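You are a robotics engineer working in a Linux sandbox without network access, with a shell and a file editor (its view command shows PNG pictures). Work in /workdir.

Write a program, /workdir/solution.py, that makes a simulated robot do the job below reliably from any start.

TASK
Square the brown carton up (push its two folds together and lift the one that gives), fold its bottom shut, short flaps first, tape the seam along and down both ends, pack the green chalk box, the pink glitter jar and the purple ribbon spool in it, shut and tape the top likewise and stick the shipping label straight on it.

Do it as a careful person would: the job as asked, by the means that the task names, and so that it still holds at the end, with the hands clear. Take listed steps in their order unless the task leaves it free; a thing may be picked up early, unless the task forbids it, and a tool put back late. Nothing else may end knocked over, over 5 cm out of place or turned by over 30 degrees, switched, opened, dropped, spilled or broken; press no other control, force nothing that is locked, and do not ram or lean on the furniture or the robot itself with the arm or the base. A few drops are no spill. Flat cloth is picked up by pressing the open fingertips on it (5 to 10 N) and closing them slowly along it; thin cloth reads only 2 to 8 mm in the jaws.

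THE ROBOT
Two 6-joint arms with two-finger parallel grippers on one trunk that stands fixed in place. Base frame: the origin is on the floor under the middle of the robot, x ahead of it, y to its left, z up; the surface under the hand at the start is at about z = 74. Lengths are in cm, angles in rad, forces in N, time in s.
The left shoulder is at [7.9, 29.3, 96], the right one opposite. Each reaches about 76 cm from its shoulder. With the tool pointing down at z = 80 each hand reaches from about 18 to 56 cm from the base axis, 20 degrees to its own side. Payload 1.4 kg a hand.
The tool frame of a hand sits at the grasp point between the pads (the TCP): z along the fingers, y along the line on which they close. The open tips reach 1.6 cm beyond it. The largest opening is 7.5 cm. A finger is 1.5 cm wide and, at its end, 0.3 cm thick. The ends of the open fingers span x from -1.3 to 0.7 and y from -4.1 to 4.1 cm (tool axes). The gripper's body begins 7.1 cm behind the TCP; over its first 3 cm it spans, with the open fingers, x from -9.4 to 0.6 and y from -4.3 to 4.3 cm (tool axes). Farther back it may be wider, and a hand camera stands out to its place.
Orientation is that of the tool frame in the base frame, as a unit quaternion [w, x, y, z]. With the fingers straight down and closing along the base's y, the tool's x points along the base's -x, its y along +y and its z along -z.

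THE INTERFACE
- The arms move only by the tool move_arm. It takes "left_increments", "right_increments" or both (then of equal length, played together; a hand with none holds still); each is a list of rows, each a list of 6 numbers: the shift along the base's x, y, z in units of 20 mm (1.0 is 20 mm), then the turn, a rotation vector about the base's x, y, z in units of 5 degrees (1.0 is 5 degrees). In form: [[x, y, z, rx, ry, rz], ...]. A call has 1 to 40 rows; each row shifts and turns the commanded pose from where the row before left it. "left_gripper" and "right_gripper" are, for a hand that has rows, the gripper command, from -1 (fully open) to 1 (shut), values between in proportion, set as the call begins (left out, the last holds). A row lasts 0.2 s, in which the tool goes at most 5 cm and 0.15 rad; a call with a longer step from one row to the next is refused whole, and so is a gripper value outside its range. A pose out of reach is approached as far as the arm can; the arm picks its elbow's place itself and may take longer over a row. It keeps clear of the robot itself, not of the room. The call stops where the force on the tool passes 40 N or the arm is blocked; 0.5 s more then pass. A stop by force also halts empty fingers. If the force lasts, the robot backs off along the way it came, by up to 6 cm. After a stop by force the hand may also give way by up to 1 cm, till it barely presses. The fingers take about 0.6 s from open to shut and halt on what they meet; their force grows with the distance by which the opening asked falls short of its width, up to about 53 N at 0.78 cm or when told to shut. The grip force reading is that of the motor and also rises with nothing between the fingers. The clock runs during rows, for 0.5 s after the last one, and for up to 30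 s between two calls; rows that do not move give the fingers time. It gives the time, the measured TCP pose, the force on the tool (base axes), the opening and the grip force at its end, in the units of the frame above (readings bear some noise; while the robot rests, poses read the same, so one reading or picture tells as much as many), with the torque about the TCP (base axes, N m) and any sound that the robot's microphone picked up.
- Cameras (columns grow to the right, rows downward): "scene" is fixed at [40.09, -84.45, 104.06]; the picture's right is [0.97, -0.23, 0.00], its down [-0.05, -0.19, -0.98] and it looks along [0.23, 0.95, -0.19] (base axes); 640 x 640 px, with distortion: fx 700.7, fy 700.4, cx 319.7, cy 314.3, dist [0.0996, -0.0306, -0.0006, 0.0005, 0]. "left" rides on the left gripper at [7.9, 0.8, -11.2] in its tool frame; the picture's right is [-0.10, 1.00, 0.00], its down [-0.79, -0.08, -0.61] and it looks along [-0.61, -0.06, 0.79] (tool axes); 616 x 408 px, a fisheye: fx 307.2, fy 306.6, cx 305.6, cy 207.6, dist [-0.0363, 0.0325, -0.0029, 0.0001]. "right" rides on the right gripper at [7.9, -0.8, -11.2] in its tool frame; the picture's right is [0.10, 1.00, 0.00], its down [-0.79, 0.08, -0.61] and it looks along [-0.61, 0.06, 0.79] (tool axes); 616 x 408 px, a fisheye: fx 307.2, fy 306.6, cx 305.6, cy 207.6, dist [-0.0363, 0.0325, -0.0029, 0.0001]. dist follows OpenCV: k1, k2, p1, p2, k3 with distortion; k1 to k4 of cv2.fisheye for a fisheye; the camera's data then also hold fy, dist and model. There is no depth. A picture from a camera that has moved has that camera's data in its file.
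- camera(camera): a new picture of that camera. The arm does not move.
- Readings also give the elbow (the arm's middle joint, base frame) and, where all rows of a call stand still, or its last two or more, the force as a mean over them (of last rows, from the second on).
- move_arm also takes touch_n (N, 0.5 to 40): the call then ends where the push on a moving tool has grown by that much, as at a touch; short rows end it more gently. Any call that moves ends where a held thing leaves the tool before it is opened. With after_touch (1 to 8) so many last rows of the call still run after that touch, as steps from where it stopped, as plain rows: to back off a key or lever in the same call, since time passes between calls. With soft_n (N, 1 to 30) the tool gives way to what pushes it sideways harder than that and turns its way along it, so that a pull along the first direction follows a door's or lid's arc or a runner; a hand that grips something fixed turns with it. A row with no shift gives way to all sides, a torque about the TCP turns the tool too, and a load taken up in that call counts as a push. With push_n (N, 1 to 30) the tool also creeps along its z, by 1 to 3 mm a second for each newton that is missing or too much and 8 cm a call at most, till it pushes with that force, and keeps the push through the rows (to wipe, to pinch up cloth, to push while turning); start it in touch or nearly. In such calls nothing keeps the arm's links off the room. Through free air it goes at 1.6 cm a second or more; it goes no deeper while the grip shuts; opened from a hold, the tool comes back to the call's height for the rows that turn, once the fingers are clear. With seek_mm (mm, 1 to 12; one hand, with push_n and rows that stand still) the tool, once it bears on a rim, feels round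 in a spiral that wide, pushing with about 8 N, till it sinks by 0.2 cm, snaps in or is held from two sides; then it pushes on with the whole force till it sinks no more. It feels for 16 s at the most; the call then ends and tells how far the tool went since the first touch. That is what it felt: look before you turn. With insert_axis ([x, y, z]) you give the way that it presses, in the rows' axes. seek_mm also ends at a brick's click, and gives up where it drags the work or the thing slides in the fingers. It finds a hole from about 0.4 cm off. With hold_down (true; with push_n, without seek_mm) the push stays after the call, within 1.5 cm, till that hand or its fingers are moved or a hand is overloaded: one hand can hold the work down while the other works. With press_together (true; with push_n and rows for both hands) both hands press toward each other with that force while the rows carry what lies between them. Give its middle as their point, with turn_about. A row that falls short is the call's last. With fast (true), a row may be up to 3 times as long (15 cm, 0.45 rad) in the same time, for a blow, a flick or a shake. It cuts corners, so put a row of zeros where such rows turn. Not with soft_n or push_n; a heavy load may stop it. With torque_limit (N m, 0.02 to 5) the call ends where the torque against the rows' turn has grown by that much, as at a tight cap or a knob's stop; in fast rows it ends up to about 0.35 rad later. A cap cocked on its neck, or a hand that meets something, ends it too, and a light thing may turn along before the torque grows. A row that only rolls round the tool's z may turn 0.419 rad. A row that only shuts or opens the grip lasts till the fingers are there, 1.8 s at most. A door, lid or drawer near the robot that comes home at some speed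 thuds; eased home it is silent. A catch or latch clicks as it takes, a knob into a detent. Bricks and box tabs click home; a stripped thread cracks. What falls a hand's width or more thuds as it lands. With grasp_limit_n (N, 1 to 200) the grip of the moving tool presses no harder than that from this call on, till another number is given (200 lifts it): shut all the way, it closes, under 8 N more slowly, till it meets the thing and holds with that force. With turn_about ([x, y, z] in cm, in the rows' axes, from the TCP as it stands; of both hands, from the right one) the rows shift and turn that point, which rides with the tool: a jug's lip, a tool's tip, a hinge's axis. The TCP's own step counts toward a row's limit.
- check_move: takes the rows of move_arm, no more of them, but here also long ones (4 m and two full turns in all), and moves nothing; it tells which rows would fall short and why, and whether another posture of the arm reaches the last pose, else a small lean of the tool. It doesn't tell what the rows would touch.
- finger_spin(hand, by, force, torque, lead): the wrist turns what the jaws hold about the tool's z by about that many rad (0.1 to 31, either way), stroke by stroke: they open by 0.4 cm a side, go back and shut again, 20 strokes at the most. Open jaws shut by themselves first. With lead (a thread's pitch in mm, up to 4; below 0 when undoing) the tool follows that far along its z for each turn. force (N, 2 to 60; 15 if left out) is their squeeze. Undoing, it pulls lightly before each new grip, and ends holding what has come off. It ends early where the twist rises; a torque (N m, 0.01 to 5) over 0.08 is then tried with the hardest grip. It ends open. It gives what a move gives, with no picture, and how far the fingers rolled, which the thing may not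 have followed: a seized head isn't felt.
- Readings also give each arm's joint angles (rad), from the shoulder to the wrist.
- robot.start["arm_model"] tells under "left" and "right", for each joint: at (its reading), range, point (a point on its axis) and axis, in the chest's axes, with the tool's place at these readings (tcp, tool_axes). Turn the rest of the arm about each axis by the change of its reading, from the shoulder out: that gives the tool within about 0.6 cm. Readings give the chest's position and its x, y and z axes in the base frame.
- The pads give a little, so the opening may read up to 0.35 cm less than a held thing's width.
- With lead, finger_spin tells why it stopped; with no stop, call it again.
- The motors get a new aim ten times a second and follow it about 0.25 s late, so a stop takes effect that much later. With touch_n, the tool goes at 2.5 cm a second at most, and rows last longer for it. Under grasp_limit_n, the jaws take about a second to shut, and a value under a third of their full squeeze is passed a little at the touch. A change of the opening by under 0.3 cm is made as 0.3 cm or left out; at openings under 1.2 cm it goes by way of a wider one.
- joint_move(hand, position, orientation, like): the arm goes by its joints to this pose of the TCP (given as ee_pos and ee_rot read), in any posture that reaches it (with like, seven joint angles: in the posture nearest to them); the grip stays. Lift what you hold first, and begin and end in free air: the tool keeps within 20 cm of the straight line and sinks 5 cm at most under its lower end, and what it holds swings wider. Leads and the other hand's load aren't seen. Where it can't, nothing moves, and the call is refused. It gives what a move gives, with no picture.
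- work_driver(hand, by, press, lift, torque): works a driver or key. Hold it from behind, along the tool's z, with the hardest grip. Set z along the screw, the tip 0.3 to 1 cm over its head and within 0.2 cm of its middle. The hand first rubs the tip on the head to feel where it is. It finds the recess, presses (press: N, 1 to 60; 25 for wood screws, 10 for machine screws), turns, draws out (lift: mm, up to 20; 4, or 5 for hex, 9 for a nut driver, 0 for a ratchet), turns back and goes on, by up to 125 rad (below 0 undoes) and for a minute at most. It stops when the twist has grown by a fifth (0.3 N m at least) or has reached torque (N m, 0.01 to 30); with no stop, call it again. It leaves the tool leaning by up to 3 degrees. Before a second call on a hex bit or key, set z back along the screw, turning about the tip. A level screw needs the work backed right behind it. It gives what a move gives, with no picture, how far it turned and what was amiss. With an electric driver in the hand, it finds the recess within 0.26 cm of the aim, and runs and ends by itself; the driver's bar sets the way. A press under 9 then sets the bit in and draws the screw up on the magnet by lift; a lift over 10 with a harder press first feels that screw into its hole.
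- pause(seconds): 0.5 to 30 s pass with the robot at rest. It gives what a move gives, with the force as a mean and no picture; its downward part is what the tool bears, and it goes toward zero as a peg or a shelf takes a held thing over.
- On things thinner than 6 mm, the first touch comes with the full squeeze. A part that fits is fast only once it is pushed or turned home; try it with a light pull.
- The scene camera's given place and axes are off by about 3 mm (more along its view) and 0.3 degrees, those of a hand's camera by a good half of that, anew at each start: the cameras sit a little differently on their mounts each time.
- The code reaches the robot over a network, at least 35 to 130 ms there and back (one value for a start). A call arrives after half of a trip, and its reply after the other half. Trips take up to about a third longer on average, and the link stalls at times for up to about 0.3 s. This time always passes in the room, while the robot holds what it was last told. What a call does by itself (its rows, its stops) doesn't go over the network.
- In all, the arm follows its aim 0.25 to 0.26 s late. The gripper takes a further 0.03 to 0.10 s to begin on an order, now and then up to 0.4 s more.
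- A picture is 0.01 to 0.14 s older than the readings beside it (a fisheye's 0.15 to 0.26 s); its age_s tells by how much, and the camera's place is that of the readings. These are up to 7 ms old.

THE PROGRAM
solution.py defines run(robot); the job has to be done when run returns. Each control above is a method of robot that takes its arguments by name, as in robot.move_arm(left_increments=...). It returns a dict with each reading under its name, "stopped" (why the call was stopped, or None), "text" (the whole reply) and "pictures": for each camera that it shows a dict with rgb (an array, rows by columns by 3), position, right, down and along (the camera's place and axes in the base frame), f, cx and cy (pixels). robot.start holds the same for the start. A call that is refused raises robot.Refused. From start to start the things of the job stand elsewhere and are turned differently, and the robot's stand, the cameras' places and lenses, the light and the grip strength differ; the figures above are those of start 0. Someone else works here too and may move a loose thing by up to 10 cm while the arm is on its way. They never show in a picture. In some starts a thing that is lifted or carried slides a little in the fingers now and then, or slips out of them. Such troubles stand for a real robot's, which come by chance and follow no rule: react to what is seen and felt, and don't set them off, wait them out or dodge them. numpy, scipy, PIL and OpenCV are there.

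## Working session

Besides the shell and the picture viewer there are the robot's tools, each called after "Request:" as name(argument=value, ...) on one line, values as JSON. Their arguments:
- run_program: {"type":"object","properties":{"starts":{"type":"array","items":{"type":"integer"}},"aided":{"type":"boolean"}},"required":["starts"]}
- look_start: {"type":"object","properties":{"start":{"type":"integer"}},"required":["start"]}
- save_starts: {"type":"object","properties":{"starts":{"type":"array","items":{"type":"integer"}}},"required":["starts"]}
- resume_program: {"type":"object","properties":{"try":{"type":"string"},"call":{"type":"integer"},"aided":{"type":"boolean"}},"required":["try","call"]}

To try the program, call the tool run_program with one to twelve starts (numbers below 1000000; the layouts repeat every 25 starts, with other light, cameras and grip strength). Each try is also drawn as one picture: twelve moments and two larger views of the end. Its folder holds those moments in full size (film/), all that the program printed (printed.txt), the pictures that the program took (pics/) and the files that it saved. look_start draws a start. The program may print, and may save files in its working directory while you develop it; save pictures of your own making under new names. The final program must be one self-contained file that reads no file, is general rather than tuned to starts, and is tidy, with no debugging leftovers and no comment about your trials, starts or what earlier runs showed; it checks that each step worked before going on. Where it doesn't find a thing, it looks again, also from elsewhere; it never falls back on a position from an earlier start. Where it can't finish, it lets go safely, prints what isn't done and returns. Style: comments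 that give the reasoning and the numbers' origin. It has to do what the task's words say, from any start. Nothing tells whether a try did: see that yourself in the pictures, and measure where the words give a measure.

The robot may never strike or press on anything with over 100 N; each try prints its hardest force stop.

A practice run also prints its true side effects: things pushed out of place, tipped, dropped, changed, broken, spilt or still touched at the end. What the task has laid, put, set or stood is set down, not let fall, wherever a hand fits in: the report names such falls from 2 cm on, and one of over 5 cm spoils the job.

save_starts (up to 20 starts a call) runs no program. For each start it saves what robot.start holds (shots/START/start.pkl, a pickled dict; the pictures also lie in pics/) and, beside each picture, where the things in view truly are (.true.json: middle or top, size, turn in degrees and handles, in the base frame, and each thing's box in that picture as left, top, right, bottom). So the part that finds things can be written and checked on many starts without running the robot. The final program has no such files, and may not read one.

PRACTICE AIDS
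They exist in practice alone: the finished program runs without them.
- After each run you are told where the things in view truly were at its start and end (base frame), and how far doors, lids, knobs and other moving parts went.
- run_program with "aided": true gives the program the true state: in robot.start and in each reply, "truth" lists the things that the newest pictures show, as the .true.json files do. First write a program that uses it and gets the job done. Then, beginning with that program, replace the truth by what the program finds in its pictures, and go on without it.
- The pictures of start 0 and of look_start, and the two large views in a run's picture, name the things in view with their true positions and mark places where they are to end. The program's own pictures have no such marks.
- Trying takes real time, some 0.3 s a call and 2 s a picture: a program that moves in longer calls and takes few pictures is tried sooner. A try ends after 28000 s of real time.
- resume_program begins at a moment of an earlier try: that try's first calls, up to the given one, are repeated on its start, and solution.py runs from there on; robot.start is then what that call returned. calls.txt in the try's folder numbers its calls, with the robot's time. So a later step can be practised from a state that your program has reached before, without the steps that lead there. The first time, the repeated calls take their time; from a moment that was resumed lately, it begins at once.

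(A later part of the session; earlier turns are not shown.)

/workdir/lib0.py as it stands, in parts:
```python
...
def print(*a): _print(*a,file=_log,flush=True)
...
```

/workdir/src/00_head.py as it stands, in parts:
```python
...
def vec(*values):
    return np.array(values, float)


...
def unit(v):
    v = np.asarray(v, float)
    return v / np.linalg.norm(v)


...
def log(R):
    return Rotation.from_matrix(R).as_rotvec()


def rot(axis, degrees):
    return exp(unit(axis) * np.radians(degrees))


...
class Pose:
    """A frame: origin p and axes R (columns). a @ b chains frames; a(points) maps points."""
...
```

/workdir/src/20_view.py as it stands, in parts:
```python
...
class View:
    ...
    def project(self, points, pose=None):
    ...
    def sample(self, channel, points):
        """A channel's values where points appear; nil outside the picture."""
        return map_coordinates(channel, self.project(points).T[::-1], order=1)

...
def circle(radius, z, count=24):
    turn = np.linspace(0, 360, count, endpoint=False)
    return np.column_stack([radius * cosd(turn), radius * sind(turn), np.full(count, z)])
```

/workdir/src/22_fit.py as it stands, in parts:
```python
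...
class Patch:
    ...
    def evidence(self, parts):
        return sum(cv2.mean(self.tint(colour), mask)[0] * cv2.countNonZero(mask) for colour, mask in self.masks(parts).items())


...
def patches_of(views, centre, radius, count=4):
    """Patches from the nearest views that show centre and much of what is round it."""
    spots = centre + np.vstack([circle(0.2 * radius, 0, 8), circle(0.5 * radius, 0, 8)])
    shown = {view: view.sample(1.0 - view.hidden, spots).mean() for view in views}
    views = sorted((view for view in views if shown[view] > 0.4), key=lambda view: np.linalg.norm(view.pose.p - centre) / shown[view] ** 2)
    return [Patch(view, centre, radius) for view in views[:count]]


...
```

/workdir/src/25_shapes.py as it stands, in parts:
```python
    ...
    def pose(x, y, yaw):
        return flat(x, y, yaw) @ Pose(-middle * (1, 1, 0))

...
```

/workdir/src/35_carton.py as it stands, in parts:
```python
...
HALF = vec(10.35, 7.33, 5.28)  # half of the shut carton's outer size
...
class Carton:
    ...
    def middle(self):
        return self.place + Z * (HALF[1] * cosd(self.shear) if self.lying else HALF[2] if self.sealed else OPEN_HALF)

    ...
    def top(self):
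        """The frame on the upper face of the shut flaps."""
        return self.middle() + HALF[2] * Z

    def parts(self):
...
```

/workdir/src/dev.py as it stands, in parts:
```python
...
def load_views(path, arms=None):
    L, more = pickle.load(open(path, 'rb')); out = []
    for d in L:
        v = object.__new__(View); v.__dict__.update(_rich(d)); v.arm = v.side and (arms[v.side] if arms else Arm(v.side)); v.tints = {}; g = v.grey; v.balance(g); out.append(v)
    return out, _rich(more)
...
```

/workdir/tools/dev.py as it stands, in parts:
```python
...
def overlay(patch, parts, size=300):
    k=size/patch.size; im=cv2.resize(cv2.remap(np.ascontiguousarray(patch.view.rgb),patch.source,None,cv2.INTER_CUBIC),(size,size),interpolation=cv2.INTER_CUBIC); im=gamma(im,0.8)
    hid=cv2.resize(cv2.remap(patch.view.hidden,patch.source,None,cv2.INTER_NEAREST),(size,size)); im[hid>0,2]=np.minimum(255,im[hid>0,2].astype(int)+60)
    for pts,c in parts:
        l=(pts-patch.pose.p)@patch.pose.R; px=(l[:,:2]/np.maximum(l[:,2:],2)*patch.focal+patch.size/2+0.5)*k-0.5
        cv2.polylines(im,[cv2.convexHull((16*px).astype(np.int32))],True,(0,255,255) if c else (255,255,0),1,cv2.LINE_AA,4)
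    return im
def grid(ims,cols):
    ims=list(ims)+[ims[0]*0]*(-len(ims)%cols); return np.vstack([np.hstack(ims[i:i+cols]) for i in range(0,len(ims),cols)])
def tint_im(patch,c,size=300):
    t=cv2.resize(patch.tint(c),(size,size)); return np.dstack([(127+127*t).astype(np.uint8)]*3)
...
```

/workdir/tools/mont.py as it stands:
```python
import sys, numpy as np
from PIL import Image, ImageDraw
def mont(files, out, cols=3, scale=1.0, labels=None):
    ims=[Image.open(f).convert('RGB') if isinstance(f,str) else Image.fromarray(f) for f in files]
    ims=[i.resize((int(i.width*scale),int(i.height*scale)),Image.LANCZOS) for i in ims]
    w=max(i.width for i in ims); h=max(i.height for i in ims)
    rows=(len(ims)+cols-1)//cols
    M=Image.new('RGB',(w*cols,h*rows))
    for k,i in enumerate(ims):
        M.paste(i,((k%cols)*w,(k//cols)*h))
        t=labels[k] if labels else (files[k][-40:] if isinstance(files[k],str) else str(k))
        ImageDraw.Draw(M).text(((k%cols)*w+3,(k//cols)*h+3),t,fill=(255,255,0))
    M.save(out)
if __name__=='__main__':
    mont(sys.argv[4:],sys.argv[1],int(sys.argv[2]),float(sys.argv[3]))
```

```bash
cd /workdir && for s in 101 102 106 111 103 119 100 105 107; do echo "## $s: $(grep -E '^  tape|TROUBLE the tape|===== (5|9) ' runs/098_start$s/log.txt | cut -c1-22 | sed 's/TROUBLE the tape does/ X/; s/  tape//' | tr '\n' ' ')"; done; awk '/===== 9/{p=1} p' runs/098_start106/log.txt | cut -c1-170 | head -48
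```

```text
## 101: ===== 5 tape its botto  X   X   1.0  None  None ===== 9 tape its top  0.82  1.0  None 
## 102: ===== 5 tape its botto  0.76  0.92  None ===== 9 tape its top  1.0  1.0  0.0  X   1.0  1.0  0.0  X   1.0  1.0  0.0  X   1.0  1.0  None 
## 106: ===== 5 tape its botto  1.0  1.0  None ===== 9 tape its top  1.0  1.0  0.0  X   1.0  1.0  0.42  X   1.0  1.0  0.0  X   1.0  1.0  0.0  X  
## 111: ===== 5 tape its botto  1.0  1.0  0.0  X   1.0  1.0  0.0  X   1.0  1.0  None ===== 9 tape its top  1.0  0.92  0.0  X   1.0  0.75  0.0  X   1.0  1.0  0.0  X   1.0  1.0  None 
## 103: ===== 5 tape its botto  1.0  1.0  None ===== 9 tape its top  1.0  1.0  None 
## 119: ===== 5 tape its botto  1.0  1.0  None ===== 9 tape its top  1.0  1.0  None 
## 100: ===== 5 tape its botto  1.0  1.0  None ===== 9 tape its top  1.0  1.0  None 
## 105: ===== 5 tape its botto  1.0  1.0  None ===== 9 tape its top  1.0  1.0  None 
## 107: ===== 5 tape its botto  1.0  1.0  None ===== 9 tape its top  1.0  1.0  None 
===== 9 tape its top
  sees gun [ 64.2 -50.8  36.5] 0.72 2
  hover 560 gun [ 0.5 -0.4 -0.5] 0.71
      err 0.6 0.4 yaw -0.9
  hover 566 gun [-0.3 -0.4 -1.4] 0.64
      err 0.5 0.4 yaw -2.3
#567 gun r tip 47.7 -59.1 75.1 lag -0.0 0.1 0.2 (0 0 0) F (-2 2 2) g 2.2
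    gun centre off -0.7 0.5 -0.1 yaw 36.0 tilt 1
  grip [ 0.3 -0.1  0.9  2.8] 91 0.36
  confirm [-0.  -0.1  0.9] 0.93 0.93
#575 down 28 l tip 44.7 -11.8 85.5 lag -0.1 -0.3 0.7 (-1 0 0) F (0 1 16) g 3.94
  #575  box 49.0 -15.8 79.2 yaw 135 z (0 0 10) wall 87.7 B -,-,-,90 T 90,92,90,90
#576 -12.4 -4.1 -10.0 0.0 0.0 at -11.6 0.3 -4.9 box -0.0 0.1  B -,-,-,90 T 9
    gun centre off -0.6 0.3 0.6 yaw 113.0 tilt 94
#580 -11.5 -4.1 -10.0 0.0 0.0 at -11.6 0.3 -4.0 box -0.0 0.1  B -,-,-,90 T 9
#581 -11.5 -4.1 -10.0 5.0 0.0 at -11.3 0.2 -4.0 box -0.0 0.1 rip B -,-,-,90 T 9
#582 -11.5 -1.4 -10.0 5.0 0.0 at -11.2 0.1 -1.6 box -0.0 0.1 rip B -,-,-,90 T 9
#583 -11.5 -0.8 -10.0 2.8 0.0 at -11.0 0.2 -1.0 box -0.0 0.1  B -,-,-,90 T 9
#584 -11.5 -0.4 -10.0 2.8 0.0 at -10.9 0.2 -0.6 box -0.0 0.1  B -,-,-,90 T 9
#585 -11.5 0.0 -10.0 2.8 0.0 at -10.4 0.3 0.2 box -0.0 0.1  B -,-,-,90 T 9
#586 -11.5 0.4 -10.0 2.8 0.0 at -10.3 0.3 0.4 box -0.0 0.1  B -,-,-,90 T 9
#587 -11.1 0.8 -10.0 2.8 0.0 at -7.7 0.6 0.9 box -0.0 0.1  B -,-,-,90 T 9
#588 -7.3 1.2 -10.0 0.3 5.5 at -7.0 0.3 1.0 box -0.0 0.1 rip B -,-,-,90 T 9
#589 -4.0 1.2 -10.0 0.3 5.5 at -4.6 0.2 1.0 box -0.0 0.1 rip B -,-,-,90 T 9
#595 2.0 1.2 20.0 0.3 5.5 at 2.4 0.5 0.9 box -0.0 0.1 rip, rip, rip, rip, rip B -,-,-,90 T 9
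#596 8.5 1.2 55.0 0.3 5.5 at 8.7 0.4 0.6 box -0.0 0.1 rip, rip, rip, rip B -,-,-,90 T 9
#597 9.2 1.2 55.0 0.3 4.5 at 9.5 0.4 0.5 box -0.0 0.1  B -,-,-,90 T 9
#598 9.7 1.2 55.0 0.3 4.5 at 10.1 0.4 0.5 box -0.0 0.1  B -,-,-,90 T 9
#599 10.2 1.2 55.0 0.3 4.5 at 11.5 1.0 -1.3 box -0.0 0.1  B -,-,-,90 T 9
#600 11.5 -1.5 55.0 -3.0 0.5 at 11.5 0.3 -1.6 box -0.0 0.1  B -,-,-,90 T 9
#601 11.5 -1.6 55.0 -5.0 0.0 at 11.5 0.2 -1.5 box -0.0 0.1 rip B -,-,-,90 T 9
#602 11.5 -4.1 55.0 -5.0 0.0 at 11.6 -0.2 -3.5 box -0.0 0.1 rip B -,-,-,90 T 9
#603 11.5 -4.1 27.0 -3.5 0.0 at 12.5 -0.5 -3.6 box -0.0 0.1 snap B -,-,-,90 T 9
#604 11.5 -4.1 27.0 0.0 0.0 at 12.4 -0.3 -3.7 box -0.0 0.1  B -,-,-,90 T 9
#605 14.5 -4.1 27.0 0.0 0.0 at 14.6 0.1 -3.9 box -0.0 0.1  B -,-,-,90 T 9
    gun centre off -0.3 0.5 0.8 yaw 36.0 tilt 2
      err 0.4 0.6 yaw -1.0
      err 0.4 0.6 yaw -1.0
  #620 SEE 49.2 -16.1 134.6 S sh -5 (90 90 90 90) q 0.94 | err 0.3 -0.0 -0.1 1 wall 87.7 B -,-,-,90 T 90,92,90,90
  tape 1.0
  tape 1.0
  tape 0.0
TROUBLE the tape does not cover the seam and both ends ['check_tape:raise Trouble("the tape does not cover t']
  #628 SEE 49.0 -15.7 134.2 S sh -4 (90 90 90 90) q 0.94 | err -0.0 0.1 -0.1 1 wall 87.7 B -,-,-,90 T 90,92,90,90
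  sees gun [ 64.  -50.3  36.8] 0.72 2
  hover 635 gun [ 0.5 -0.5 -0.8] 0.7
      err 0.7 0.4 yaw -1.0
  hover 641 gun [-0.3 -0.3 -1.1] 0.63
```

```bash
cd /workdir && awk '/===== 5/{p=1} /===== 6/{p=0} p' runs/098_start101/log.txt | grep -v "hover\|sees\|  err" | cut -c1-170 | head -75
```

```text
===== 5 tape its bottom
#306 gun r tip 33.7 -73.1 75.2 lag -0.1 -0.1 0.3 (0 0 0) F (1 0 1) g 2.2
    gun centre off 0.5 -0.8 -0.2 yaw 11.0 tilt 0
  grip [0.1 0.  0.3 2.5] 87 0.46
  confirm [ 0.6  1.2 -0.2] 0.96 0.92
#315 down 28 l tip 42.4 -11.1 92.4 lag 0.1 -0.3 0.7 (-2 -1 0) F (1 -3 14) g 3.96
  #315  box 45.9 -15.2 86.1 yaw 136 z (0 0 -10) wall 89.3 B 90,90,90,90 T 0,-,1,-
#316 -12.4 -4.1 -10.0 0.0 0.0 at -12.7 -0.2 -4.7 box 0.2 0.6  B 90,90,90,90 
    gun centre off -0.4 -0.1 0.5 yaw 115.0 tilt 94
#320 -11.5 -4.1 -10.0 0.0 0.0 at -11.6 0.2 -4.5 box 0.2 0.6  B 90,90,90,90 
#321 -11.5 -4.1 -10.0 5.0 0.0 at -11.6 0.2 -4.3 box 0.2 0.6 rip B 90,90,90,90 
#322 -11.5 -1.4 -10.0 5.0 0.0 at -11.7 0.2 -1.6 box 0.2 0.6 rip B 90,90,90,90 
#323 -11.5 -0.8 -10.0 2.8 0.0 at -11.4 0.1 -0.8 box 0.2 0.6  B 90,90,90,90 
#324 -11.5 -0.4 -10.0 2.8 0.0 at -11.3 0.1 -0.4 box 0.2 0.6  B 90,90,90,90 
#325 -11.5 0.0 -10.0 2.8 0.0 at -10.6 0.2 0.3 box 0.2 0.6  B 90,90,90,90 
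#326 -11.5 0.4 -10.0 2.8 0.0 at -9.1 0.7 0.8 box 0.2 0.6  B 90,90,90,90 
#327 -11.1 0.8 -10.0 2.8 0.0 at -7.4 0.8 1.0 box 0.2 0.6  B 90,90,90,90 
#328 -7.0 1.2 -10.0 0.3 5.5 at -6.6 0.6 1.0 box 0.2 0.6 rip B 90,90,90,90 
#329 -4.0 1.2 -10.0 0.3 5.5 at -4.5 0.2 1.0 box 0.2 0.6 rip B 90,90,90,90 
#335 2.0 1.2 20.0 0.3 5.5 at 1.4 0.3 1.3 box 0.2 0.6 rip, rip, rip B 90,90,90,90 
#336 8.5 1.2 55.0 0.3 5.5 at 7.4 0.2 1.4 box 0.2 0.6 rip, rip, rip, rip B 90,90,90,90 
#337 9.2 1.2 55.0 0.3 4.5 at 8.2 0.2 1.4 box 0.2 0.6 rip B 90,90,90,90 
#338 9.7 1.2 55.0 0.3 4.5 at 8.6 0.1 1.4 box 0.2 0.6  B 90,90,90,90 
#339 10.2 1.2 55.0 0.3 4.5 at 9.2 0.2 1.4 box 0.2 0.6  B 90,90,90,90 
#340 10.7 1.2 55.0 0.3 4.5 at 10.9 0.2 -0.3 box 0.2 0.6  B 90,90,90,90 
#341 11.5 -1.5 55.0 -3.0 0.5 at 10.8 0.3 -1.9 box 0.2 0.6  B 90,90,90,90 
#342 11.5 -1.6 55.0 -5.0 0.0 at 10.1 0.7 -1.5 box -0.4 0.4 rip B 90,90,90,90 
#343 11.5 -4.1 55.0 -5.0 0.0 at 10.2 0.4 -3.7 box -0.4 0.4 rip B 90,90,90,90 
#344 11.5 -4.1 27.0 -3.5 0.0 at 10.8 0.1 -4.2 box -0.6 0.4 snap B 90,90,90,90 
#345 11.5 -4.1 27.0 0.0 0.0 at 11.3 0.1 -4.2 box -0.6 0.4  B 90,90,90,90 
#346 14.5 -4.1 27.0 0.0 0.0 at 14.0 0.2 -4.5 box -0.6 0.4  B 90,90,90,90 
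    gun centre off 0.8 -0.8 -0.1 yaw 12.0 tilt 1
  #363 SEE 47.1 -15.2 136.2 S sh -3 (90 90 45 90) q 0.92 | err 0.1 0.6 0.0 3 wall 89.3 B 90,90,90,90 T 0,-,1,1
TROUBLE the tape does not hold the flaps []
  #371 SEE 47.1 -15.4 136.3 S sh -3 (90 90 85 90) q 0.92 | err 0.2 0.5 0.0 3 wall 89.3 B 90,90,90,90 T 0,0,1,-
#386 gun r tip 33.8 -72.9 75.4 lag -0.2 -0.2 0.5 (0 0 -1) F (-3 4 1) g 2.2
    gun centre off 0.6 -0.8 -0.4 yaw 10.0 tilt 1
  grip [0.  0.1 0.4 2.7] 87 0.43
  confirm [0.8 1.3 0.4] 0.96 0.91
#394 down 28 l tip 42.1 -10.8 92.4 lag -0.6 0.4 0.7 (0 1 0) F (-3 2 12) g 4.0
  #394  box 46.6 -15.6 86.1 yaw 139 z (0 0 -10) wall 89.3 B 90,90,90,90 T 0,-,1,1
#395 -12.4 -4.1 -10.0 0.0 0.0 at -12.4 -0.1 -4.4 box 0.2 0.4  B 90,90,90,90 
    gun centre off -0.5 -0.2 0.4 yaw 117.0 tilt 94
#399 -11.5 -4.1 -10.0 0.0 0.0 at -12.0 0.1 -4.0 box 0.2 0.4  B 90,90,90,90 
#400 -11.5 -4.1 -10.0 5.0 0.0 at -11.8 -0.0 -4.0 box 0.2 0.4 rip B 90,90,90,90 
#401 -11.5 -1.4 -10.0 5.0 0.0 at -11.8 -0.1 -1.5 box 0.2 0.4 rip B 90,90,90,90 
#402 -11.5 -0.8 -10.0 2.8 0.0 at -11.6 -0.1 -0.8 box 0.2 0.4  B 90,90,90,90 
#403 -11.5 -0.4 -10.0 2.8 0.0 at -11.3 -0.0 -0.2 box 0.2 0.4  B 90,90,90,90 
#404 -11.5 0.0 -10.0 2.8 0.0 at -10.5 0.1 0.5 box 0.2 0.4  B 90,90,90,90 
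#405 -11.5 0.4 -10.0 2.8 0.0 at -8.8 0.3 0.8 box 0.2 0.4  B 90,90,90,90 
#406 -8.4 1.2 -10.0 0.3 5.5 at -8.4 0.3 0.9 box 0.2 0.4 rip B 90,90,90,90 
#407 -4.0 1.2 -10.0 0.3 5.5 at -4.5 0.1 1.0 box 0.2 0.4 rip, rip B 90,90,90,90 
#413 2.0 1.2 20.0 0.3 5.5 at 1.7 0.2 1.3 box 0.2 0.4 rip, rip, rip, rip B 90,90,90,90 
#414 8.5 1.2 55.0 0.3 5.5 at 7.8 0.3 1.4 box 0.2 0.4 rip, rip, rip B 90,90,90,90 
#415 9.2 1.2 55.0 0.3 4.5 at 8.3 0.2 1.4 box 0.2 0.4 rip B 90,90,90,90 
#416 9.7 1.2 55.0 0.3 4.5 at 9.1 0.2 1.4 box 0.2 0.4  B 90,90,90,90 
#417 10.2 1.2 55.0 0.3 4.5 at 10.8 0.6 -0.5 box 0.2 0.4  B 90,90,90,90 
#418 11.5 -1.5 55.0 -3.0 0.5 at 10.7 0.6 -1.7 box 0.2 0.4  B 90,90,90,90 
#419 11.5 -1.6 55.0 -5.0 0.0 at 9.9 0.9 -1.2 box -0.6 0.3 rip B 90,90,90,90 
#420 11.5 -4.1 55.0 -5.0 0.0 at 10.0 0.7 -3.4 box -0.6 0.3 rip B 90,90,90,90 
#421 11.5 -4.1 27.0 -3.5 0.0 at 10.7 0.3 -4.0 box -0.6 0.3 rip, snap B 90,90,90,90 
#422 11.5 -4.1 27.0 0.0 0.0 at 11.5 0.2 -4.1 box -0.6 0.3  B 90,90,90,90 
#423 14.5 -4.1 27.0 0.0 0.0 at 14.1 0.4 -4.4 box -0.6 0.3  B 90,90,90,90 
    gun centre off 0.7 -0.9 -0.1 yaw 12.0 tilt 2
  #440 SEE 47.7 -15.7 138.1 S sh -3 (90 90 45 90) q 0.92 | err 0.0 0.5 0.0 3 wall 89.3 B 90,90,90,90 T 0,-,1,1
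TROUBLE the tape does not hold the flaps []
  #448 SEE 47.7 -16.0 139.4 S sh -2 (90 90 85 90) q 0.92 | err 0.2 0.3 0.0 2 wall 89.3 B 90,90,90,90 T 0,0,1,-
#462 gun r tip 33.6 -72.7 74.6 lag -0.4 0.1 -0.3 (0 0 0) F (0 1 1) g 2.2
    gun centre off 0.9 -0.9 0.4 yaw 11.0 tilt 1
  grip [-0.3  0.1 -0.4  3.2] 82 0.4
  confirm [ 0.8  1.4 -0.5] 0.96 0.91
#471 down 30 l tip 42.5 -11.5 92.4 lag -0.7 0.6 0.7 (0 1 0) F (3 -4 17) g 3.96
  #471  box 47.3 -16.1 86.1 yaw 141 z (0 0 -10) wall 89.3 B 90,90,90,90 T 0,-,1,1
#472 -12.4 -4.1 -10.0 0.0 0.0 at -12.4 -0.2 -4.5 box 0.2 0.3  B 90,90,90,90 
    gun centre off -0.5 -0.2 0.4 yaw 118.0 tilt 94
```

```bash
cd /workdir && cat > /tmp/t2.py <<'EOF'
exec(open('/workdir/tools/dev.py').read())
ims=[]
for run,f in (('098_start106','see_620'),('098_start102',None),('098_start111',None),('098_start103','tape1')):
    if f is None:
        L=open(f'/workdir/runs/{run}/log.txt').read().split('\n'); i=next(i for i,l in enumerate(L) if l.startswith('  tape 0.0')); f='see_'+[l for l in L[:i] if 'SEE' in l][-1].split()[0][1:]
    V,M=load_views(f'/workdir/runs/{run}/{f}.pkl'); c=M['carton']; top=c.top()
    face=top@Pose(-HALF[0]*X,rot(Y,-90))
    for v in V:
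        d=unit(v.pose.p-face.p)@face.R[:,2]
        print(run,f,v.side,'%.2f'%d)
        if v.side is None:
            u,w=v.project(top.p[None])[0].astype(int)
            im=v.rgb.copy() if hasattr(v,'rgb') else None
            spots=np.array([(x,y,0) for x in -np.arange(1,3.1,0.4) for y in (-0.8,0.8,-5,5)])
            im=cv2.resize(im[w-80:w+160,u-150:u+150],None,fx=2,fy=2)
            for p in v.project(face(spots)): cv2.circle(im,(int(2*(p[0]-u+150)),int(2*(p[1]-w+80))),1,(255,0,0),-1)
            ims.append(im)
cv2.imwrite('/workdir/view/a.png',np.vstack([np.hstack(ims[:2]),np.hstack(ims[2:4])])[...,::-1])
EOF
rm -f view/a.png; python3 /tmp/t2.py
```

```text
098_start106 see_620 left -0.77
098_start106 see_620 right 0.35
098_start106 see_620 None 0.30
098_start102 see_634 left -0.75
098_start102 see_634 right 0.32
098_start102 see_634 None -0.07
098_start111 see_399 left -0.76
098_start111 see_399 right -0.22
098_start111 see_399 None 0.38
098_start103 tape1 left -0.75
098_start103 tape1 right 0.10
098_start103 tape1 None 0.24
```

View /workdir/view/a.png

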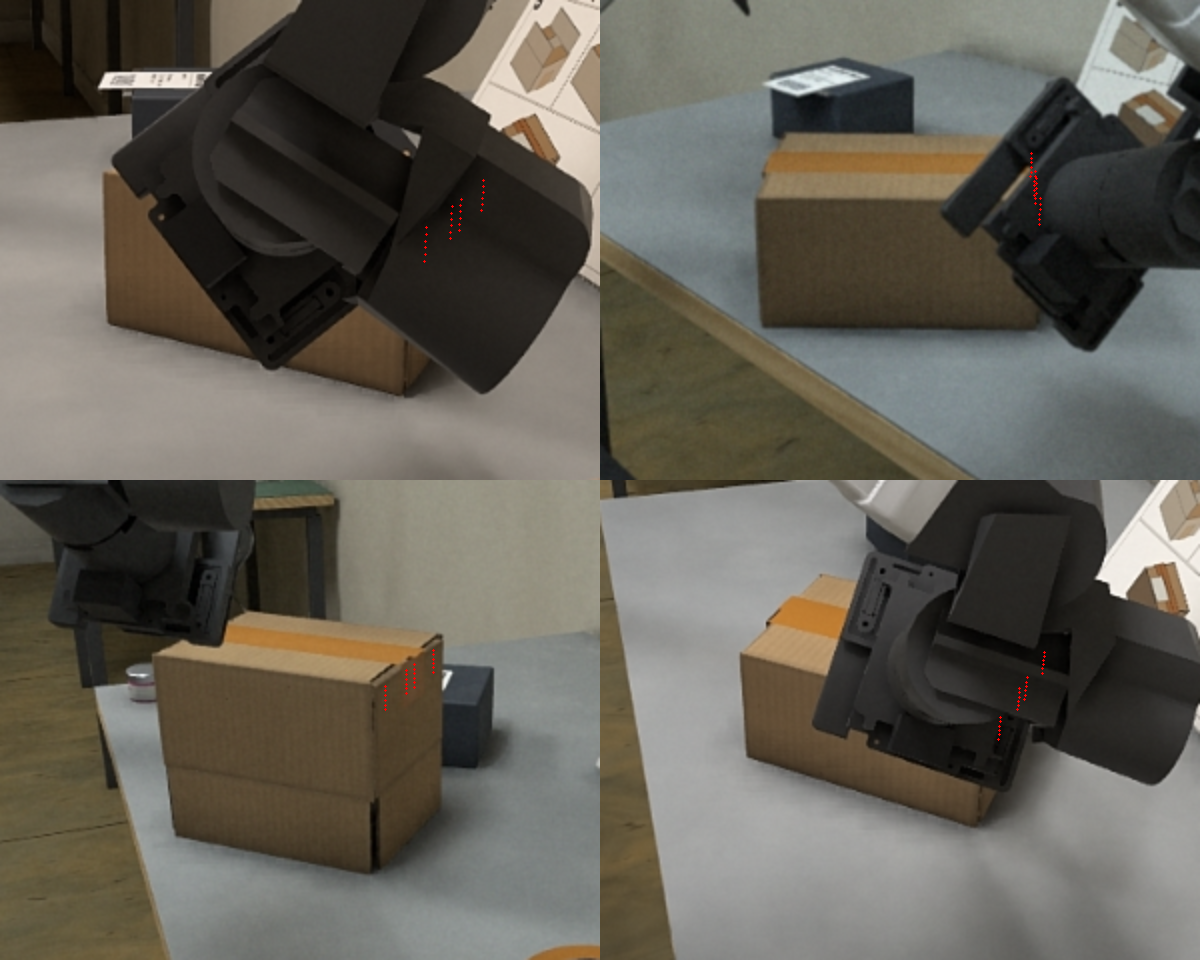

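```bash
cd /workdir && cat > /tmp/t2.py <<'EOF'
exec(open('/workdir/tools/dev.py').read())
ims=[]
for run in ('098_start106','098_start102','098_start111'):
  L=open(f'/workdir/runs/{run}/log.txt').read().split('\n')
  for i in [i for i,l in enumerate(L) if l.startswith('  tape 0.0')][:3]:
    f='see_'+[l for l in L[:i] if 'SEE' in l][-1].split()[0][1:]
    V,M=load_views(f'/workdir/runs/{run}/{f}.pkl'); c=M['carton']; top=c.top()
    face=top@Pose(-HALF[0]*X,rot(Y,-90))
    v=max(V,key=lambda v:unit(v.pose.p-face.p)@face.R[:,2]-0.2*(v.side is None))
    if run[-3:]=='111' and len(ims)==6: v=[v for v in V if v.side is None][0]
    u,w=v.project(face(vec(-2,0,0))[None])[0].astype(int); print(run,f,v.side)
    im=np.pad(v.rgb,((60,60),(60,60),(0,0)))[w+10:w+110,u+10:u+110]
    ims.append(cv2.resize(im,None,fx=3.5,fy=3.5,interpolation=cv2.INTER_CUBIC))
cv2.imwrite('/workdir/view/a.png',np.vstack([np.hstack(ims[i:i+3]) for i in (0,3,6)])[...,::-1])
EOF
rm -f view/a.png; python3 /tmp/t2.py
```

```text
098_start106 see_620 right
098_start106 see_772 right
098_start106 see_848 right
098_start102 see_634 right
098_start102 see_711 right
098_start102 see_786 right
098_start111 see_399 None
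098_start111 see_477 None
098_start111 see_823 None
```

View /workdir/view/a.png

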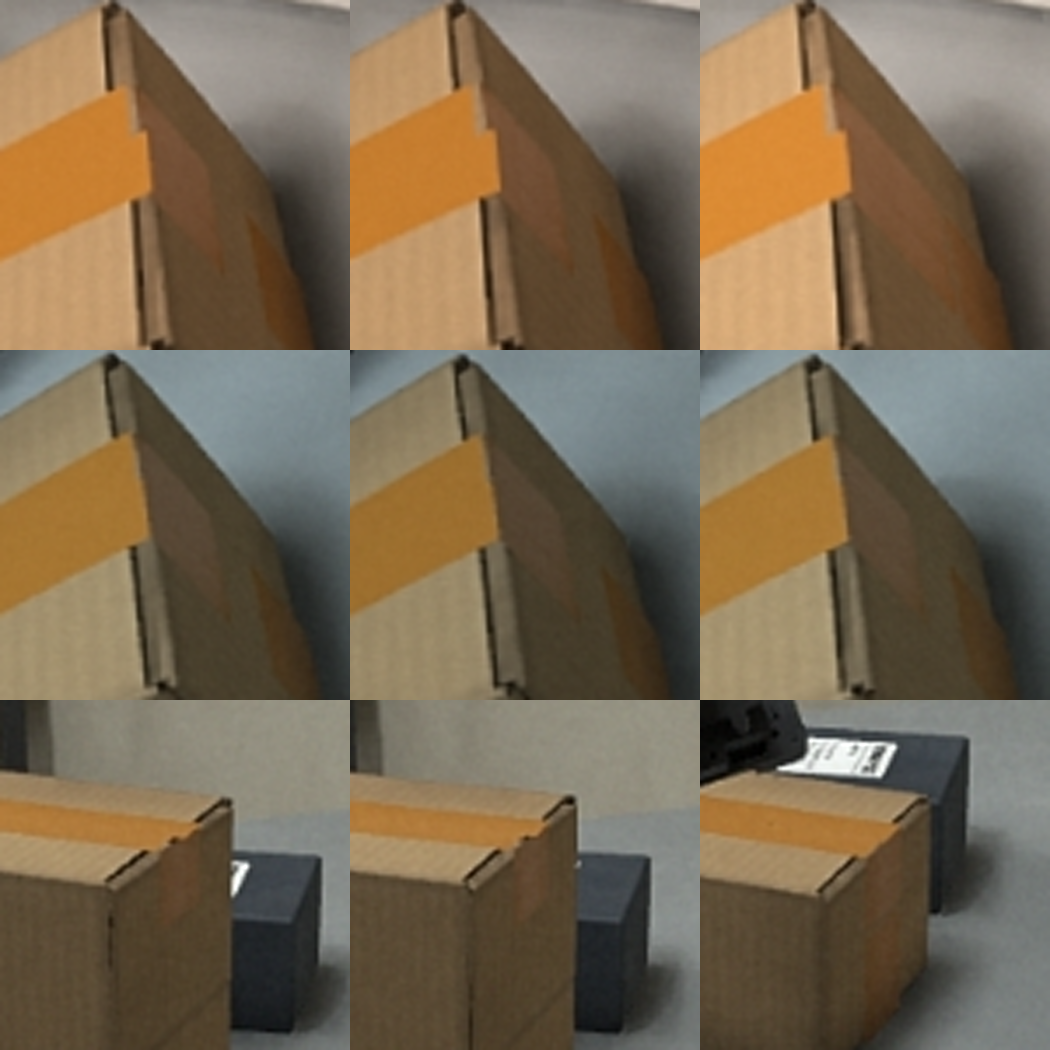

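```bash
cd /workdir && cat src/22_fit.py | sed -n 1,123p; grep -n "def overlay" -A14 tools/dev.py; grep -h -E "^#[0-9]+ \S+ \S+ \S+ (-?7\.0 0\.0|0\.4 7\.7) " runs/09[358]_*/log.txt | cut -c1-110 | head -20
```

```text
# ---------------------------------------------------------------- fitting models to pictures
# A model is a list of convex parts, (corner points, colour), the nearer ones last.

class Patch:
    """The part of a picture round a thing, redrawn as a pinhole camera aimed at it would see it,
    so that straight edges are straight."""

    def __init__(self, view, centre, radius):
        ray = centre - view.pose.p
        half = np.tan(np.arcsin(min(radius / np.linalg.norm(ray), 0.75)))
        self.view, self.pose = view, Pose(view.pose.p, axes(ray, x=view.pose.R[:, 0]))
        self.size = int(np.clip(2 * half * view.focal[0], 150, 330))
        self.focal = self.size / 2 / half
        u, v = np.meshgrid(*[(np.arange(self.size) - self.size / 2) / self.focal] * 2)
        source = view.project(self.pose(np.column_stack([u.ravel(), v.ravel(), np.ones(u.size)])))
        self.source, self.tints = source.reshape(self.size, self.size, 2).astype(np.float32), {}

    def tint(self, name):
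        if name not in self.tints:
            self.tints[name] = cv2.remap(self.view.tint(name), self.source, None, cv2.INTER_LINEAR)
        return self.tints[name]

    def masks(self, parts):
        """For each colour, the pixels in which the model shows it."""
        colours = list({colour for _, colour in parts})
        canvas = np.zeros((self.size, self.size), np.uint8)
        for points, colour in parts:
            local = (points - self.pose.p) @ self.pose.R
            pixels = local[:, :2] / np.maximum(local[:, 2:], 2) * self.focal + self.size / 2
            cv2.fillConvexPoly(canvas, cv2.convexHull((16 * pixels).astype(np.int32)), colours.index(colour) + 1, shift=4)
        return {colour: (canvas == k + 1).view(np.uint8) for k, colour in enumerate(colours) if colour}

    def evidence(self, parts):
        return sum(cv2.mean(self.tint(colour), mask)[0] * cv2.countNonZero(mask) for colour, mask in self.masks(parts).items())


def agreement(patches, parts):
    """Of all pixels that have a colour in the model or in the pictures, the share that has it in both."""
    both = either = 0
    for patch in patches:
        masks = patch.masks(parts)
        near = cv2.dilate(sum(masks.values()), np.ones((patch.size // 10,) * 2, np.uint8)) > 0
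        for colour, mask in masks.items():
            tint = patch.tint(colour)
            both += ((tint > 0) & (mask > 0)).sum()
            either += ((tint > 0) & near | (tint < 0) & (mask > 0)).sum()
    return both / (either + 100)


def fit(patches, model, guesses, steps):
    """The numbers for which model(*numbers) best covers its colours, and how well it then agrees.
    Every guess is improved a little, the best one to the end."""
    def improve(start, scale, tries):
        found = minimize(lambda u: -sum(patch.evidence(model(*u * steps)) for patch in patches), start, method="Nelder-Mead",
                         options={"initial_simplex": start + scale * np.vstack([0 * start, np.eye(len(start))]),
                                  "maxfev": tries * len(start), "xatol": 0.01, "fatol": np.inf})
        return found.fun, found.x

    best = min((improve(np.divide(guess, steps), 1, 15) for guess in guesses), key=lambda found: found[0])[1]
    for scale in (-1, 0.3):
        best = improve(best, scale, 40)[1]
    return best * steps, agreement(patches, model(*best * steps))


def patches_of(views, centre, radius, count=4):
    """Patches from the nearest views that show centre and much of what is round it."""
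    spots = centre + np.vstack([circle(0.2 * radius, 0, 8), circle(0.5 * radius, 0, 8)])
    shown = {view: view.sample(1.0 - view.hidden, spots).mean() for view in views}
    views = sorted((view for view in views if shown[view] > 0.4), key=lambda view: np.linalg.norm(view.pose.p - centre) / shown[view] ** 2)
    return [Patch(view, centre, radius) for view in views[:count]]


def colour_map(views, colour, grid):
    """The mean evidence of a colour on a grid of points, over the views that see each."""
    seen = np.array([view.sample(view.tint(colour), grid.reshape(-1, 3)) for view in views])
    return (seen.sum(0) / (np.abs(seen).sum(0) + 0.3)).reshape(grid.shape[:2])


def peaks(grid, score, apart, least):
    """The grid points, best first, that have the highest score within apart steps."""
    found = np.argwhere((score == maximum_filter(score, int(apart))) & (score > least))
    return [(grid[i, j], score[i, j]) for i, j in sorted(found, key=lambda peak: -score[tuple(peak)])]


def blots(views, colour, z, size, area):
    """The three likeliest places where a blot of a colour and about that size lies on a level."""
    step = min(1.0, size / 12)
    grid = table_grid(*area, step, z)
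    score = gaussian_filter(np.maximum(colour_map(views, colour, grid), 0), size / 3 / step, mode="constant")
    return [place for place, _ in peaks(grid, score, size / step, max(0.02, 0.3 * score.max()))[:3]]


def rims(views, radius, z, area):
    """The places where a level circle of that radius follows edges in the views, light on dark
    or dark on light, each with the share of the circle that does."""
    step = 0.12  # a pixel at the usual distance
    knots, reach = table_grid(*area, 8 * step, z), int(radius / step) + 3

    def fine(values):
        """Only every eighth point is projected, to save time."""
        return cv2.resize(values.reshape(*knots.shape[:2], -1).astype(np.float32), None, fx=8, fy=8)

    def round_ring(values, weights=1):
        return cv2.filter2D(values, -1, (ring * weights).astype(np.float32), borderType=cv2.BORDER_CONSTANT)

    offsets = step * (np.arange(-reach, reach + 1)[:, None] + 1j * np.arange(-reach, reach + 1))
    ring = np.exp(-((np.abs(offsets) - radius) / step) ** 2)
    ring /= ring.sum()
    # Doubled angles make the sense of an edge immaterial.
    doubled, total, cover = 2 * np.angle(offsets), 0, 0
    for view in views:
        source = fine(view.project(knots.reshape(-1, 3)))
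        light, seen = (cv2.remap(channel, source, None, cv2.INTER_LINEAR) for channel in (view.light, 1 - view.hidden.astype(np.float32)))
        a, b = np.gradient(cv2.GaussianBlur(np.log(light + 0.05), (7, 7), 0.8))
        # A step of 3 % in brightness, about the grain's height, counts half.
        weight = (cv2.erode(seen, np.ones((5, 5))) > 0.99) / (a * a + b * b + 0.012 ** 2)
        score = round_ring((a * a - b * b) * weight, np.cos(doubled)) + round_ring(2 * a * b * weight, np.sin(doubled))
        # Pictures taken from different postures agree to about 0.3 cm.
        total = total + 0.2 * score + 0.8 * cv2.dilate(score, np.ones((3, 3) if len(views) < 3 else (7, 7))).clip(0)
        cover = cover + seen
    return peaks(fine(knots).astype(float), gaussian_filter(total / (0.3 + round_ring(cover)), 1.5), radius / step, 0.2)[:8]
20:def overlay(patch, parts, size=300):
21-    k=size/patch.size; im=cv2.resize(cv2.remap(np.ascontiguousarray(patch.view.rgb),patch.source,None,cv2.INTER_CUBIC),(size,size),interpolation=cv2.INTER_CUBIC); im=gamma(im,0.8)
22-    hid=cv2.resize(cv2.remap(patch.view.hidden,patch.source,None,cv2.INTER_NEAREST),(size,size)); im[hid>0,2]=np.minimum(255,im[hid>0,2].astype(int)+60)
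23-    for pts,c in parts:
24-        l=(pts-patch.pose.p)@patch.pose.R; px=(l[:,:2]/np.maximum(l[:,2:],2)*patch.focal+patch.size/2+0.5)*k-0.5
25-        cv2.polylines(im,[cv2.convexHull((16*px).astype(np.int32))],True,(0,255,255) if c else (255,255,0),1,cv2.LINE_AA,4)
26-    return im
27-def grid(ims,cols):
28-    ims=list(ims)+[ims[0]*0]*(-len(ims)%cols); return np.vstack([np.hstack(ims[i:i+cols]) for i in range(0,len(ims),cols)])
29-def tint_im(patch,c,size=300):
30-    t=cv2.resize(patch.tint(c),(size,size)); return np.dstack([(127+127*t).astype(np.uint8)]*3)
31-class StartRobot:
32-    def __init__(s,k): s.start=pickle.load(open(f'/workdir/shots/{k}/start.pkl','rb'))
33-    def camera(s,camera): return s.start
#587 -8.4 1.2 -10.0 0.4 7.7 at -8.3 0.2 1.1 box 0.3 0.3  B -,-,-,90 T 9
#770 11.5 -4.1 55.0 -7.0 0.0 at 9.9 0.9 -3.5 box -1.1 0.1  B -,-,-,- T 90
#327 11.5 -4.1 55.0 -7.0 0.0 at 10.4 0.5 -3.7 box -1.1 -0.0  B 90,90,90,90 
#345 -7.7 1.2 -10.0 0.4 7.7 at -7.3 0.2 1.3 box 0.2 0.4  B 90,90,90,90 
#334 -7.7 1.2 -10.0 0.4 7.7 at -7.2 0.2 1.2 box -0.2 0.1  B 90,90,90,90 
#343 -8.1 1.2 -10.0 0.4 7.7 at -7.2 0.3 1.2 box 0.0 0.1  B 90,90,90,90 
#457 11.5 -4.1 55.0 -7.0 0.0 at 10.5 0.5 -4.2 box -1.0 -0.1  B 90,91,90,90 
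```

```bash
cd /workdir && cat > /tmp/t3.py <<'EOF'
exec(open('/workdir/tools/dev.py').read())
V,M=load_views('/workdir/runs/098_start101/see_363.pkl'); c=M['carton']
P=patches_of(V,c.middle().p,25)
ims=[overlay(p,c.parts(),330) for p in P]+[tint_im(p,'card',330) for p in P]
for a in range(30,101,10):
    c.flaps[2]=a; print(a,[int(p.evidence(c.parts())) for p in P])
cv2.imwrite('/workdir/view/a.png',grid(ims,len(P))[...,::-1])
EOF
rm -f view/a.png; python3 /tmp/t3.py; grep -n "def tint" -A16 src/20_view.py; grep -n "^TINTS\|^COLOURS" -A12 src/20_view.py
```

```text
30 [10596, 9605, 10565]
40 [10711, 9688, 10565]
50 [10640, 9794, 10565]
60 [10397, 9881, 10565]
70 [10344, 9915, 10565]
80 [10372, 9906, 10565]
90 [10382, 9906, 10565]
100 [10382, 9906, 10565]
74:    def tint(self, name):
75-        """For each pixel: 1 where it has that colour, -1 where it has another, 0 where one cannot tell."""
76-        if name not in self.tints:
77-            strength = np.linalg.norm(self.chroma, axis=2)
78-            if name == "white":  # 1.5 times as bright as the table and more; the closing fills in print
79-                score = 6 * (cv2.morphologyEx(self.light, cv2.MORPH_CLOSE, np.ones((5, 5))) - 1.25 - strength)
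80-            elif name == "table":
81-                score = np.minimum(25 * (0.09 - strength), 6 * np.minimum(self.light - 0.45, 1.3 - self.light))
82-            else:
83-                *colour, spread = TINTS[name]
84-                along, across = (self.chroma @ np.array([colour, (-colour[1], colour[0])]).T / np.dot(colour, colour)).transpose(2, 0, 1)
85-                off = np.degrees(np.abs(np.arctan2(across, along)))
86-                score = np.minimum(4 * along - (3 if name == "orange" else 2), 3 * (1 - off / spread))
87-                if name == "slate":
88-                    score = np.minimum(score, 8 * (0.7 - self.light))
89-            black = (self.light < 0.5) & (strength < 0.09) | (self.light < 0.1)  # grippers, print, the lens's rim
90-            self.tints[name] = np.where(black | (self.hidden > 0), 0, np.clip(score, -1, 1)).astype(np.float32)
7:TINTS = {"card": (0.21, -0.31, 12), "orange": (0.42, -0.8, 12), "blue": (-0.47, 0.42, 20),
8-         "green": (-0.6, -0.27, 20), "slate": (-0.08, 0.12, 35)}
9-
10-
11-class View:
12-    """A picture and its camera: projection both ways, and where each colour is."""
13-
14-    def __init__(self, picture, arm=None, reading=None):
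15-        self.rgb = np.asarray(picture["rgb"])[..., :3]
16-        self.focal = vec(picture["f"], picture.get("fy", picture["f"]))
17-        self.centre = vec(picture["cx"], picture["cy"])
18-        self.dist = np.array(picture.get("dist", np.zeros(5)), float)
19-        self.fisheye = picture.get("model") == "fisheye"
```

View /workdir/view/a.png

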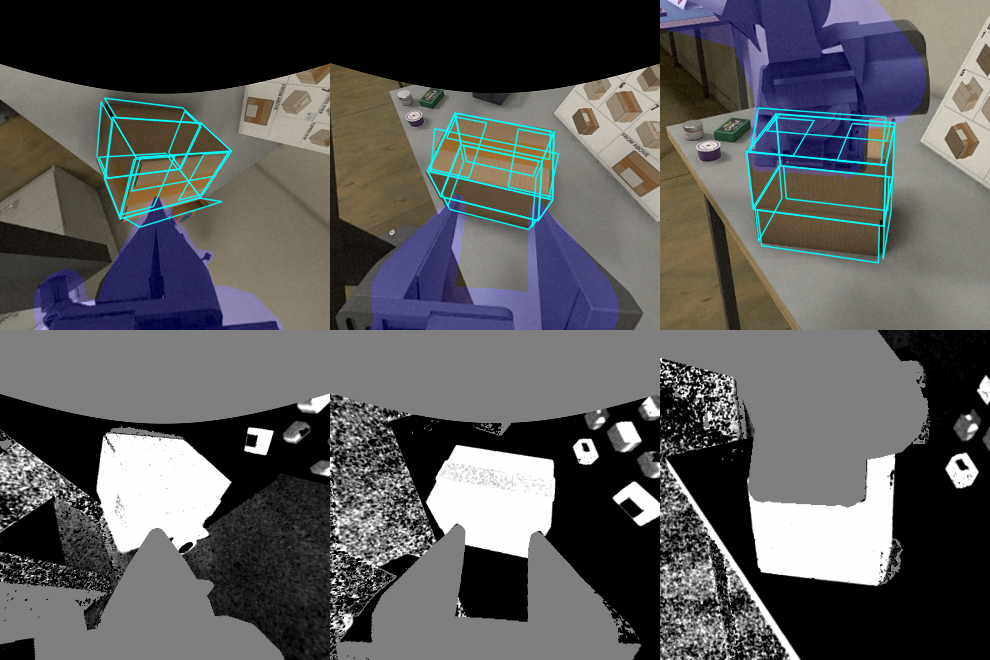

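```bash
cd /workdir && grep -n "def hide" -A14 src/20_view.py; cat > /tmp/t4.py <<'EOF'
exec(open('/workdir/tools/dev.py').read())
np.set_printoptions(precision=2)
def meas(view,face,spots,beside):
    points = face(np.stack([spots, *beside]))
    clear, *looks = (view.sample(channel, points.reshape(-1, 3)).reshape(points.shape[:2]) for channel in (1.0 - view.hidden, np.log(view.light), *view.chroma.transpose(2, 0, 1)))
    looks, clear = np.stack(looks, 2), clear.min(0) > 0.9
    return np.linalg.norm(looks[0] - looks[1:], axis=2).min(0)[clear], np.linalg.norm((looks[0] - looks[1:])[...,1:], axis=2).min(0)[clear]
R=[]
for f in sorted(glob.glob('/workdir/runs/09[58]_*/tape?.pkl')):
    V,M=load_views(f); top=M['carton'].top()
    faces = [(top, np.arange(-9, 9.1, 1))] + [(top @ Pose(g * HALF[0] * X, rot(Y, 90 * g)), g * np.arange(1, 3.1, 0.4)) for g in (1, -1)]
    for k,(face,xs) in enumerate(faces):
        spots = np.array([(x, y, 0) for x in xs for y in (-0.8, 0.8)])
        for v in V:
            d=unit(v.pose.p-face.p)@face.R[:,2]
            if d>0.25:
                a,b=meas(v,face,spots,[spots * (1, 0, 0) + y * Y for y in (-5, 5)])
                s0=np.array([(x,y,0) for x in xs for y in (-3.8,3.8)]); n,m=meas(v,face,s0,[s0 * (1, 0, 0) + y * Y for y in (-5.5, 5.5)])
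                if len(a)>4 and len(n)>4: R.append((k,d,np.median(a),np.median(b),np.percentile(n,90),np.percentile(m,90),f[14:26]+f[-5]+str(v.side)[0]))
for k in range(3):
    Q=sorted([r for r in R if r[0]==k],key=lambda r:r[3])
    print('face',k,len(Q),'null90 all %.2f chroma %.2f'%(np.percentile([r[4] for r in Q],90),np.percentile([r[5] for r in Q],90)))
    for r in Q[:7]: print('   cos %.2f all %.2f chroma %.2f null %.2f %.2f %s'%r[1:])
EOF
python3 /tmp/t4.py
```

```text
51:    def hide(self, groups):
52-        """Marks what the arms cover. groups: lists of balls, each list a convex piece."""
53-        for balls in groups:
54-            rays = balls[:, :3] - self.pose.p
55-            far = np.linalg.norm(rays, axis=1)
56-            seen = (rays @ self.pose.R[:, 2] > 0.3 * far) & (far > balls[:, 3] + 1)
57-            if seen.any():
58-                radii = self.focal[0] * np.tan(np.arcsin(balls[seen, 3] / far[seen]).clip(0, 0.8))
59-                rims = self.project(balls[seen, :3])[:, None] + radii[:, None, None] * circle(1, 0, 12)[:, :2]
60-                cv2.fillConvexPoly(self.hidden, cv2.convexHull(rims.reshape(-1, 2).astype(np.int32)), 1)
61-
62-    def balance(self, last):
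63-        """Measures colours against the table's, or against last where too little of it is in view."""
64-        rgb = gaussian_filter(self.rgb.astype(np.float32), (0.7, 0.7, 0)) + 3
65-        spots = table_grid(vec(35, -60), vec(65, 25), 1.0).reshape(-1, 3)
face 0 92 null90 all 0.06 chroma 0.03
   cos 0.47 all 0.26 chroma 0.07 null 0.56 0.54 098_start1020l
   cos 0.41 all 0.26 chroma 0.25 null 0.45 0.44 095_start1010N
   cos 0.48 all 0.34 chroma 0.34 null 0.04 0.02 095_start1011r
   cos 0.25 all 0.38 chroma 0.36 null 0.09 0.08 098_start1020N
   cos 0.49 all 0.38 chroma 0.37 null 0.05 0.02 098_start1011r
   cos 0.26 all 0.40 chroma 0.38 null 0.06 0.05 095_start1241N
   cos 0.30 all 0.39 chroma 0.39 null 0.05 0.02 098_start1001N
face 1 41 null90 all 0.11 chroma 0.03
   cos 0.29 all 0.18 chroma 0.13 null 0.08 0.04 095_start1011l
   cos 0.37 all 0.21 chroma 0.18 null 0.07 0.03 095_start1211l
   cos 0.33 all 0.21 chroma 0.19 null 0.07 0.03 098_start1011l
   cos 0.32 all 0.22 chroma 0.20 null 0.11 0.02 095_start1181l
   cos 0.35 all 0.23 chroma 0.22 null 0.05 0.02 095_start1151l
   cos 0.40 all 0.25 chroma 0.22 null 0.09 0.02 098_start1191l
   cos 0.42 all 0.25 chroma 0.23 null 0.05 0.02 098_start1071l
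face 2 4 null90 all 0.08 chroma 0.04
   cos 0.28 all 0.11 chroma 0.06 null 0.04 0.03 098_start1110N
   cos 0.35 all 0.13 chroma 0.09 null 0.09 0.02 098_start1061r
   cos 0.26 all 0.19 chroma 0.11 null 0.06 0.04 095_start1011r
   cos 0.26 all 0.26 chroma 0.12 null 0.03 0.02 098_start1060N
```

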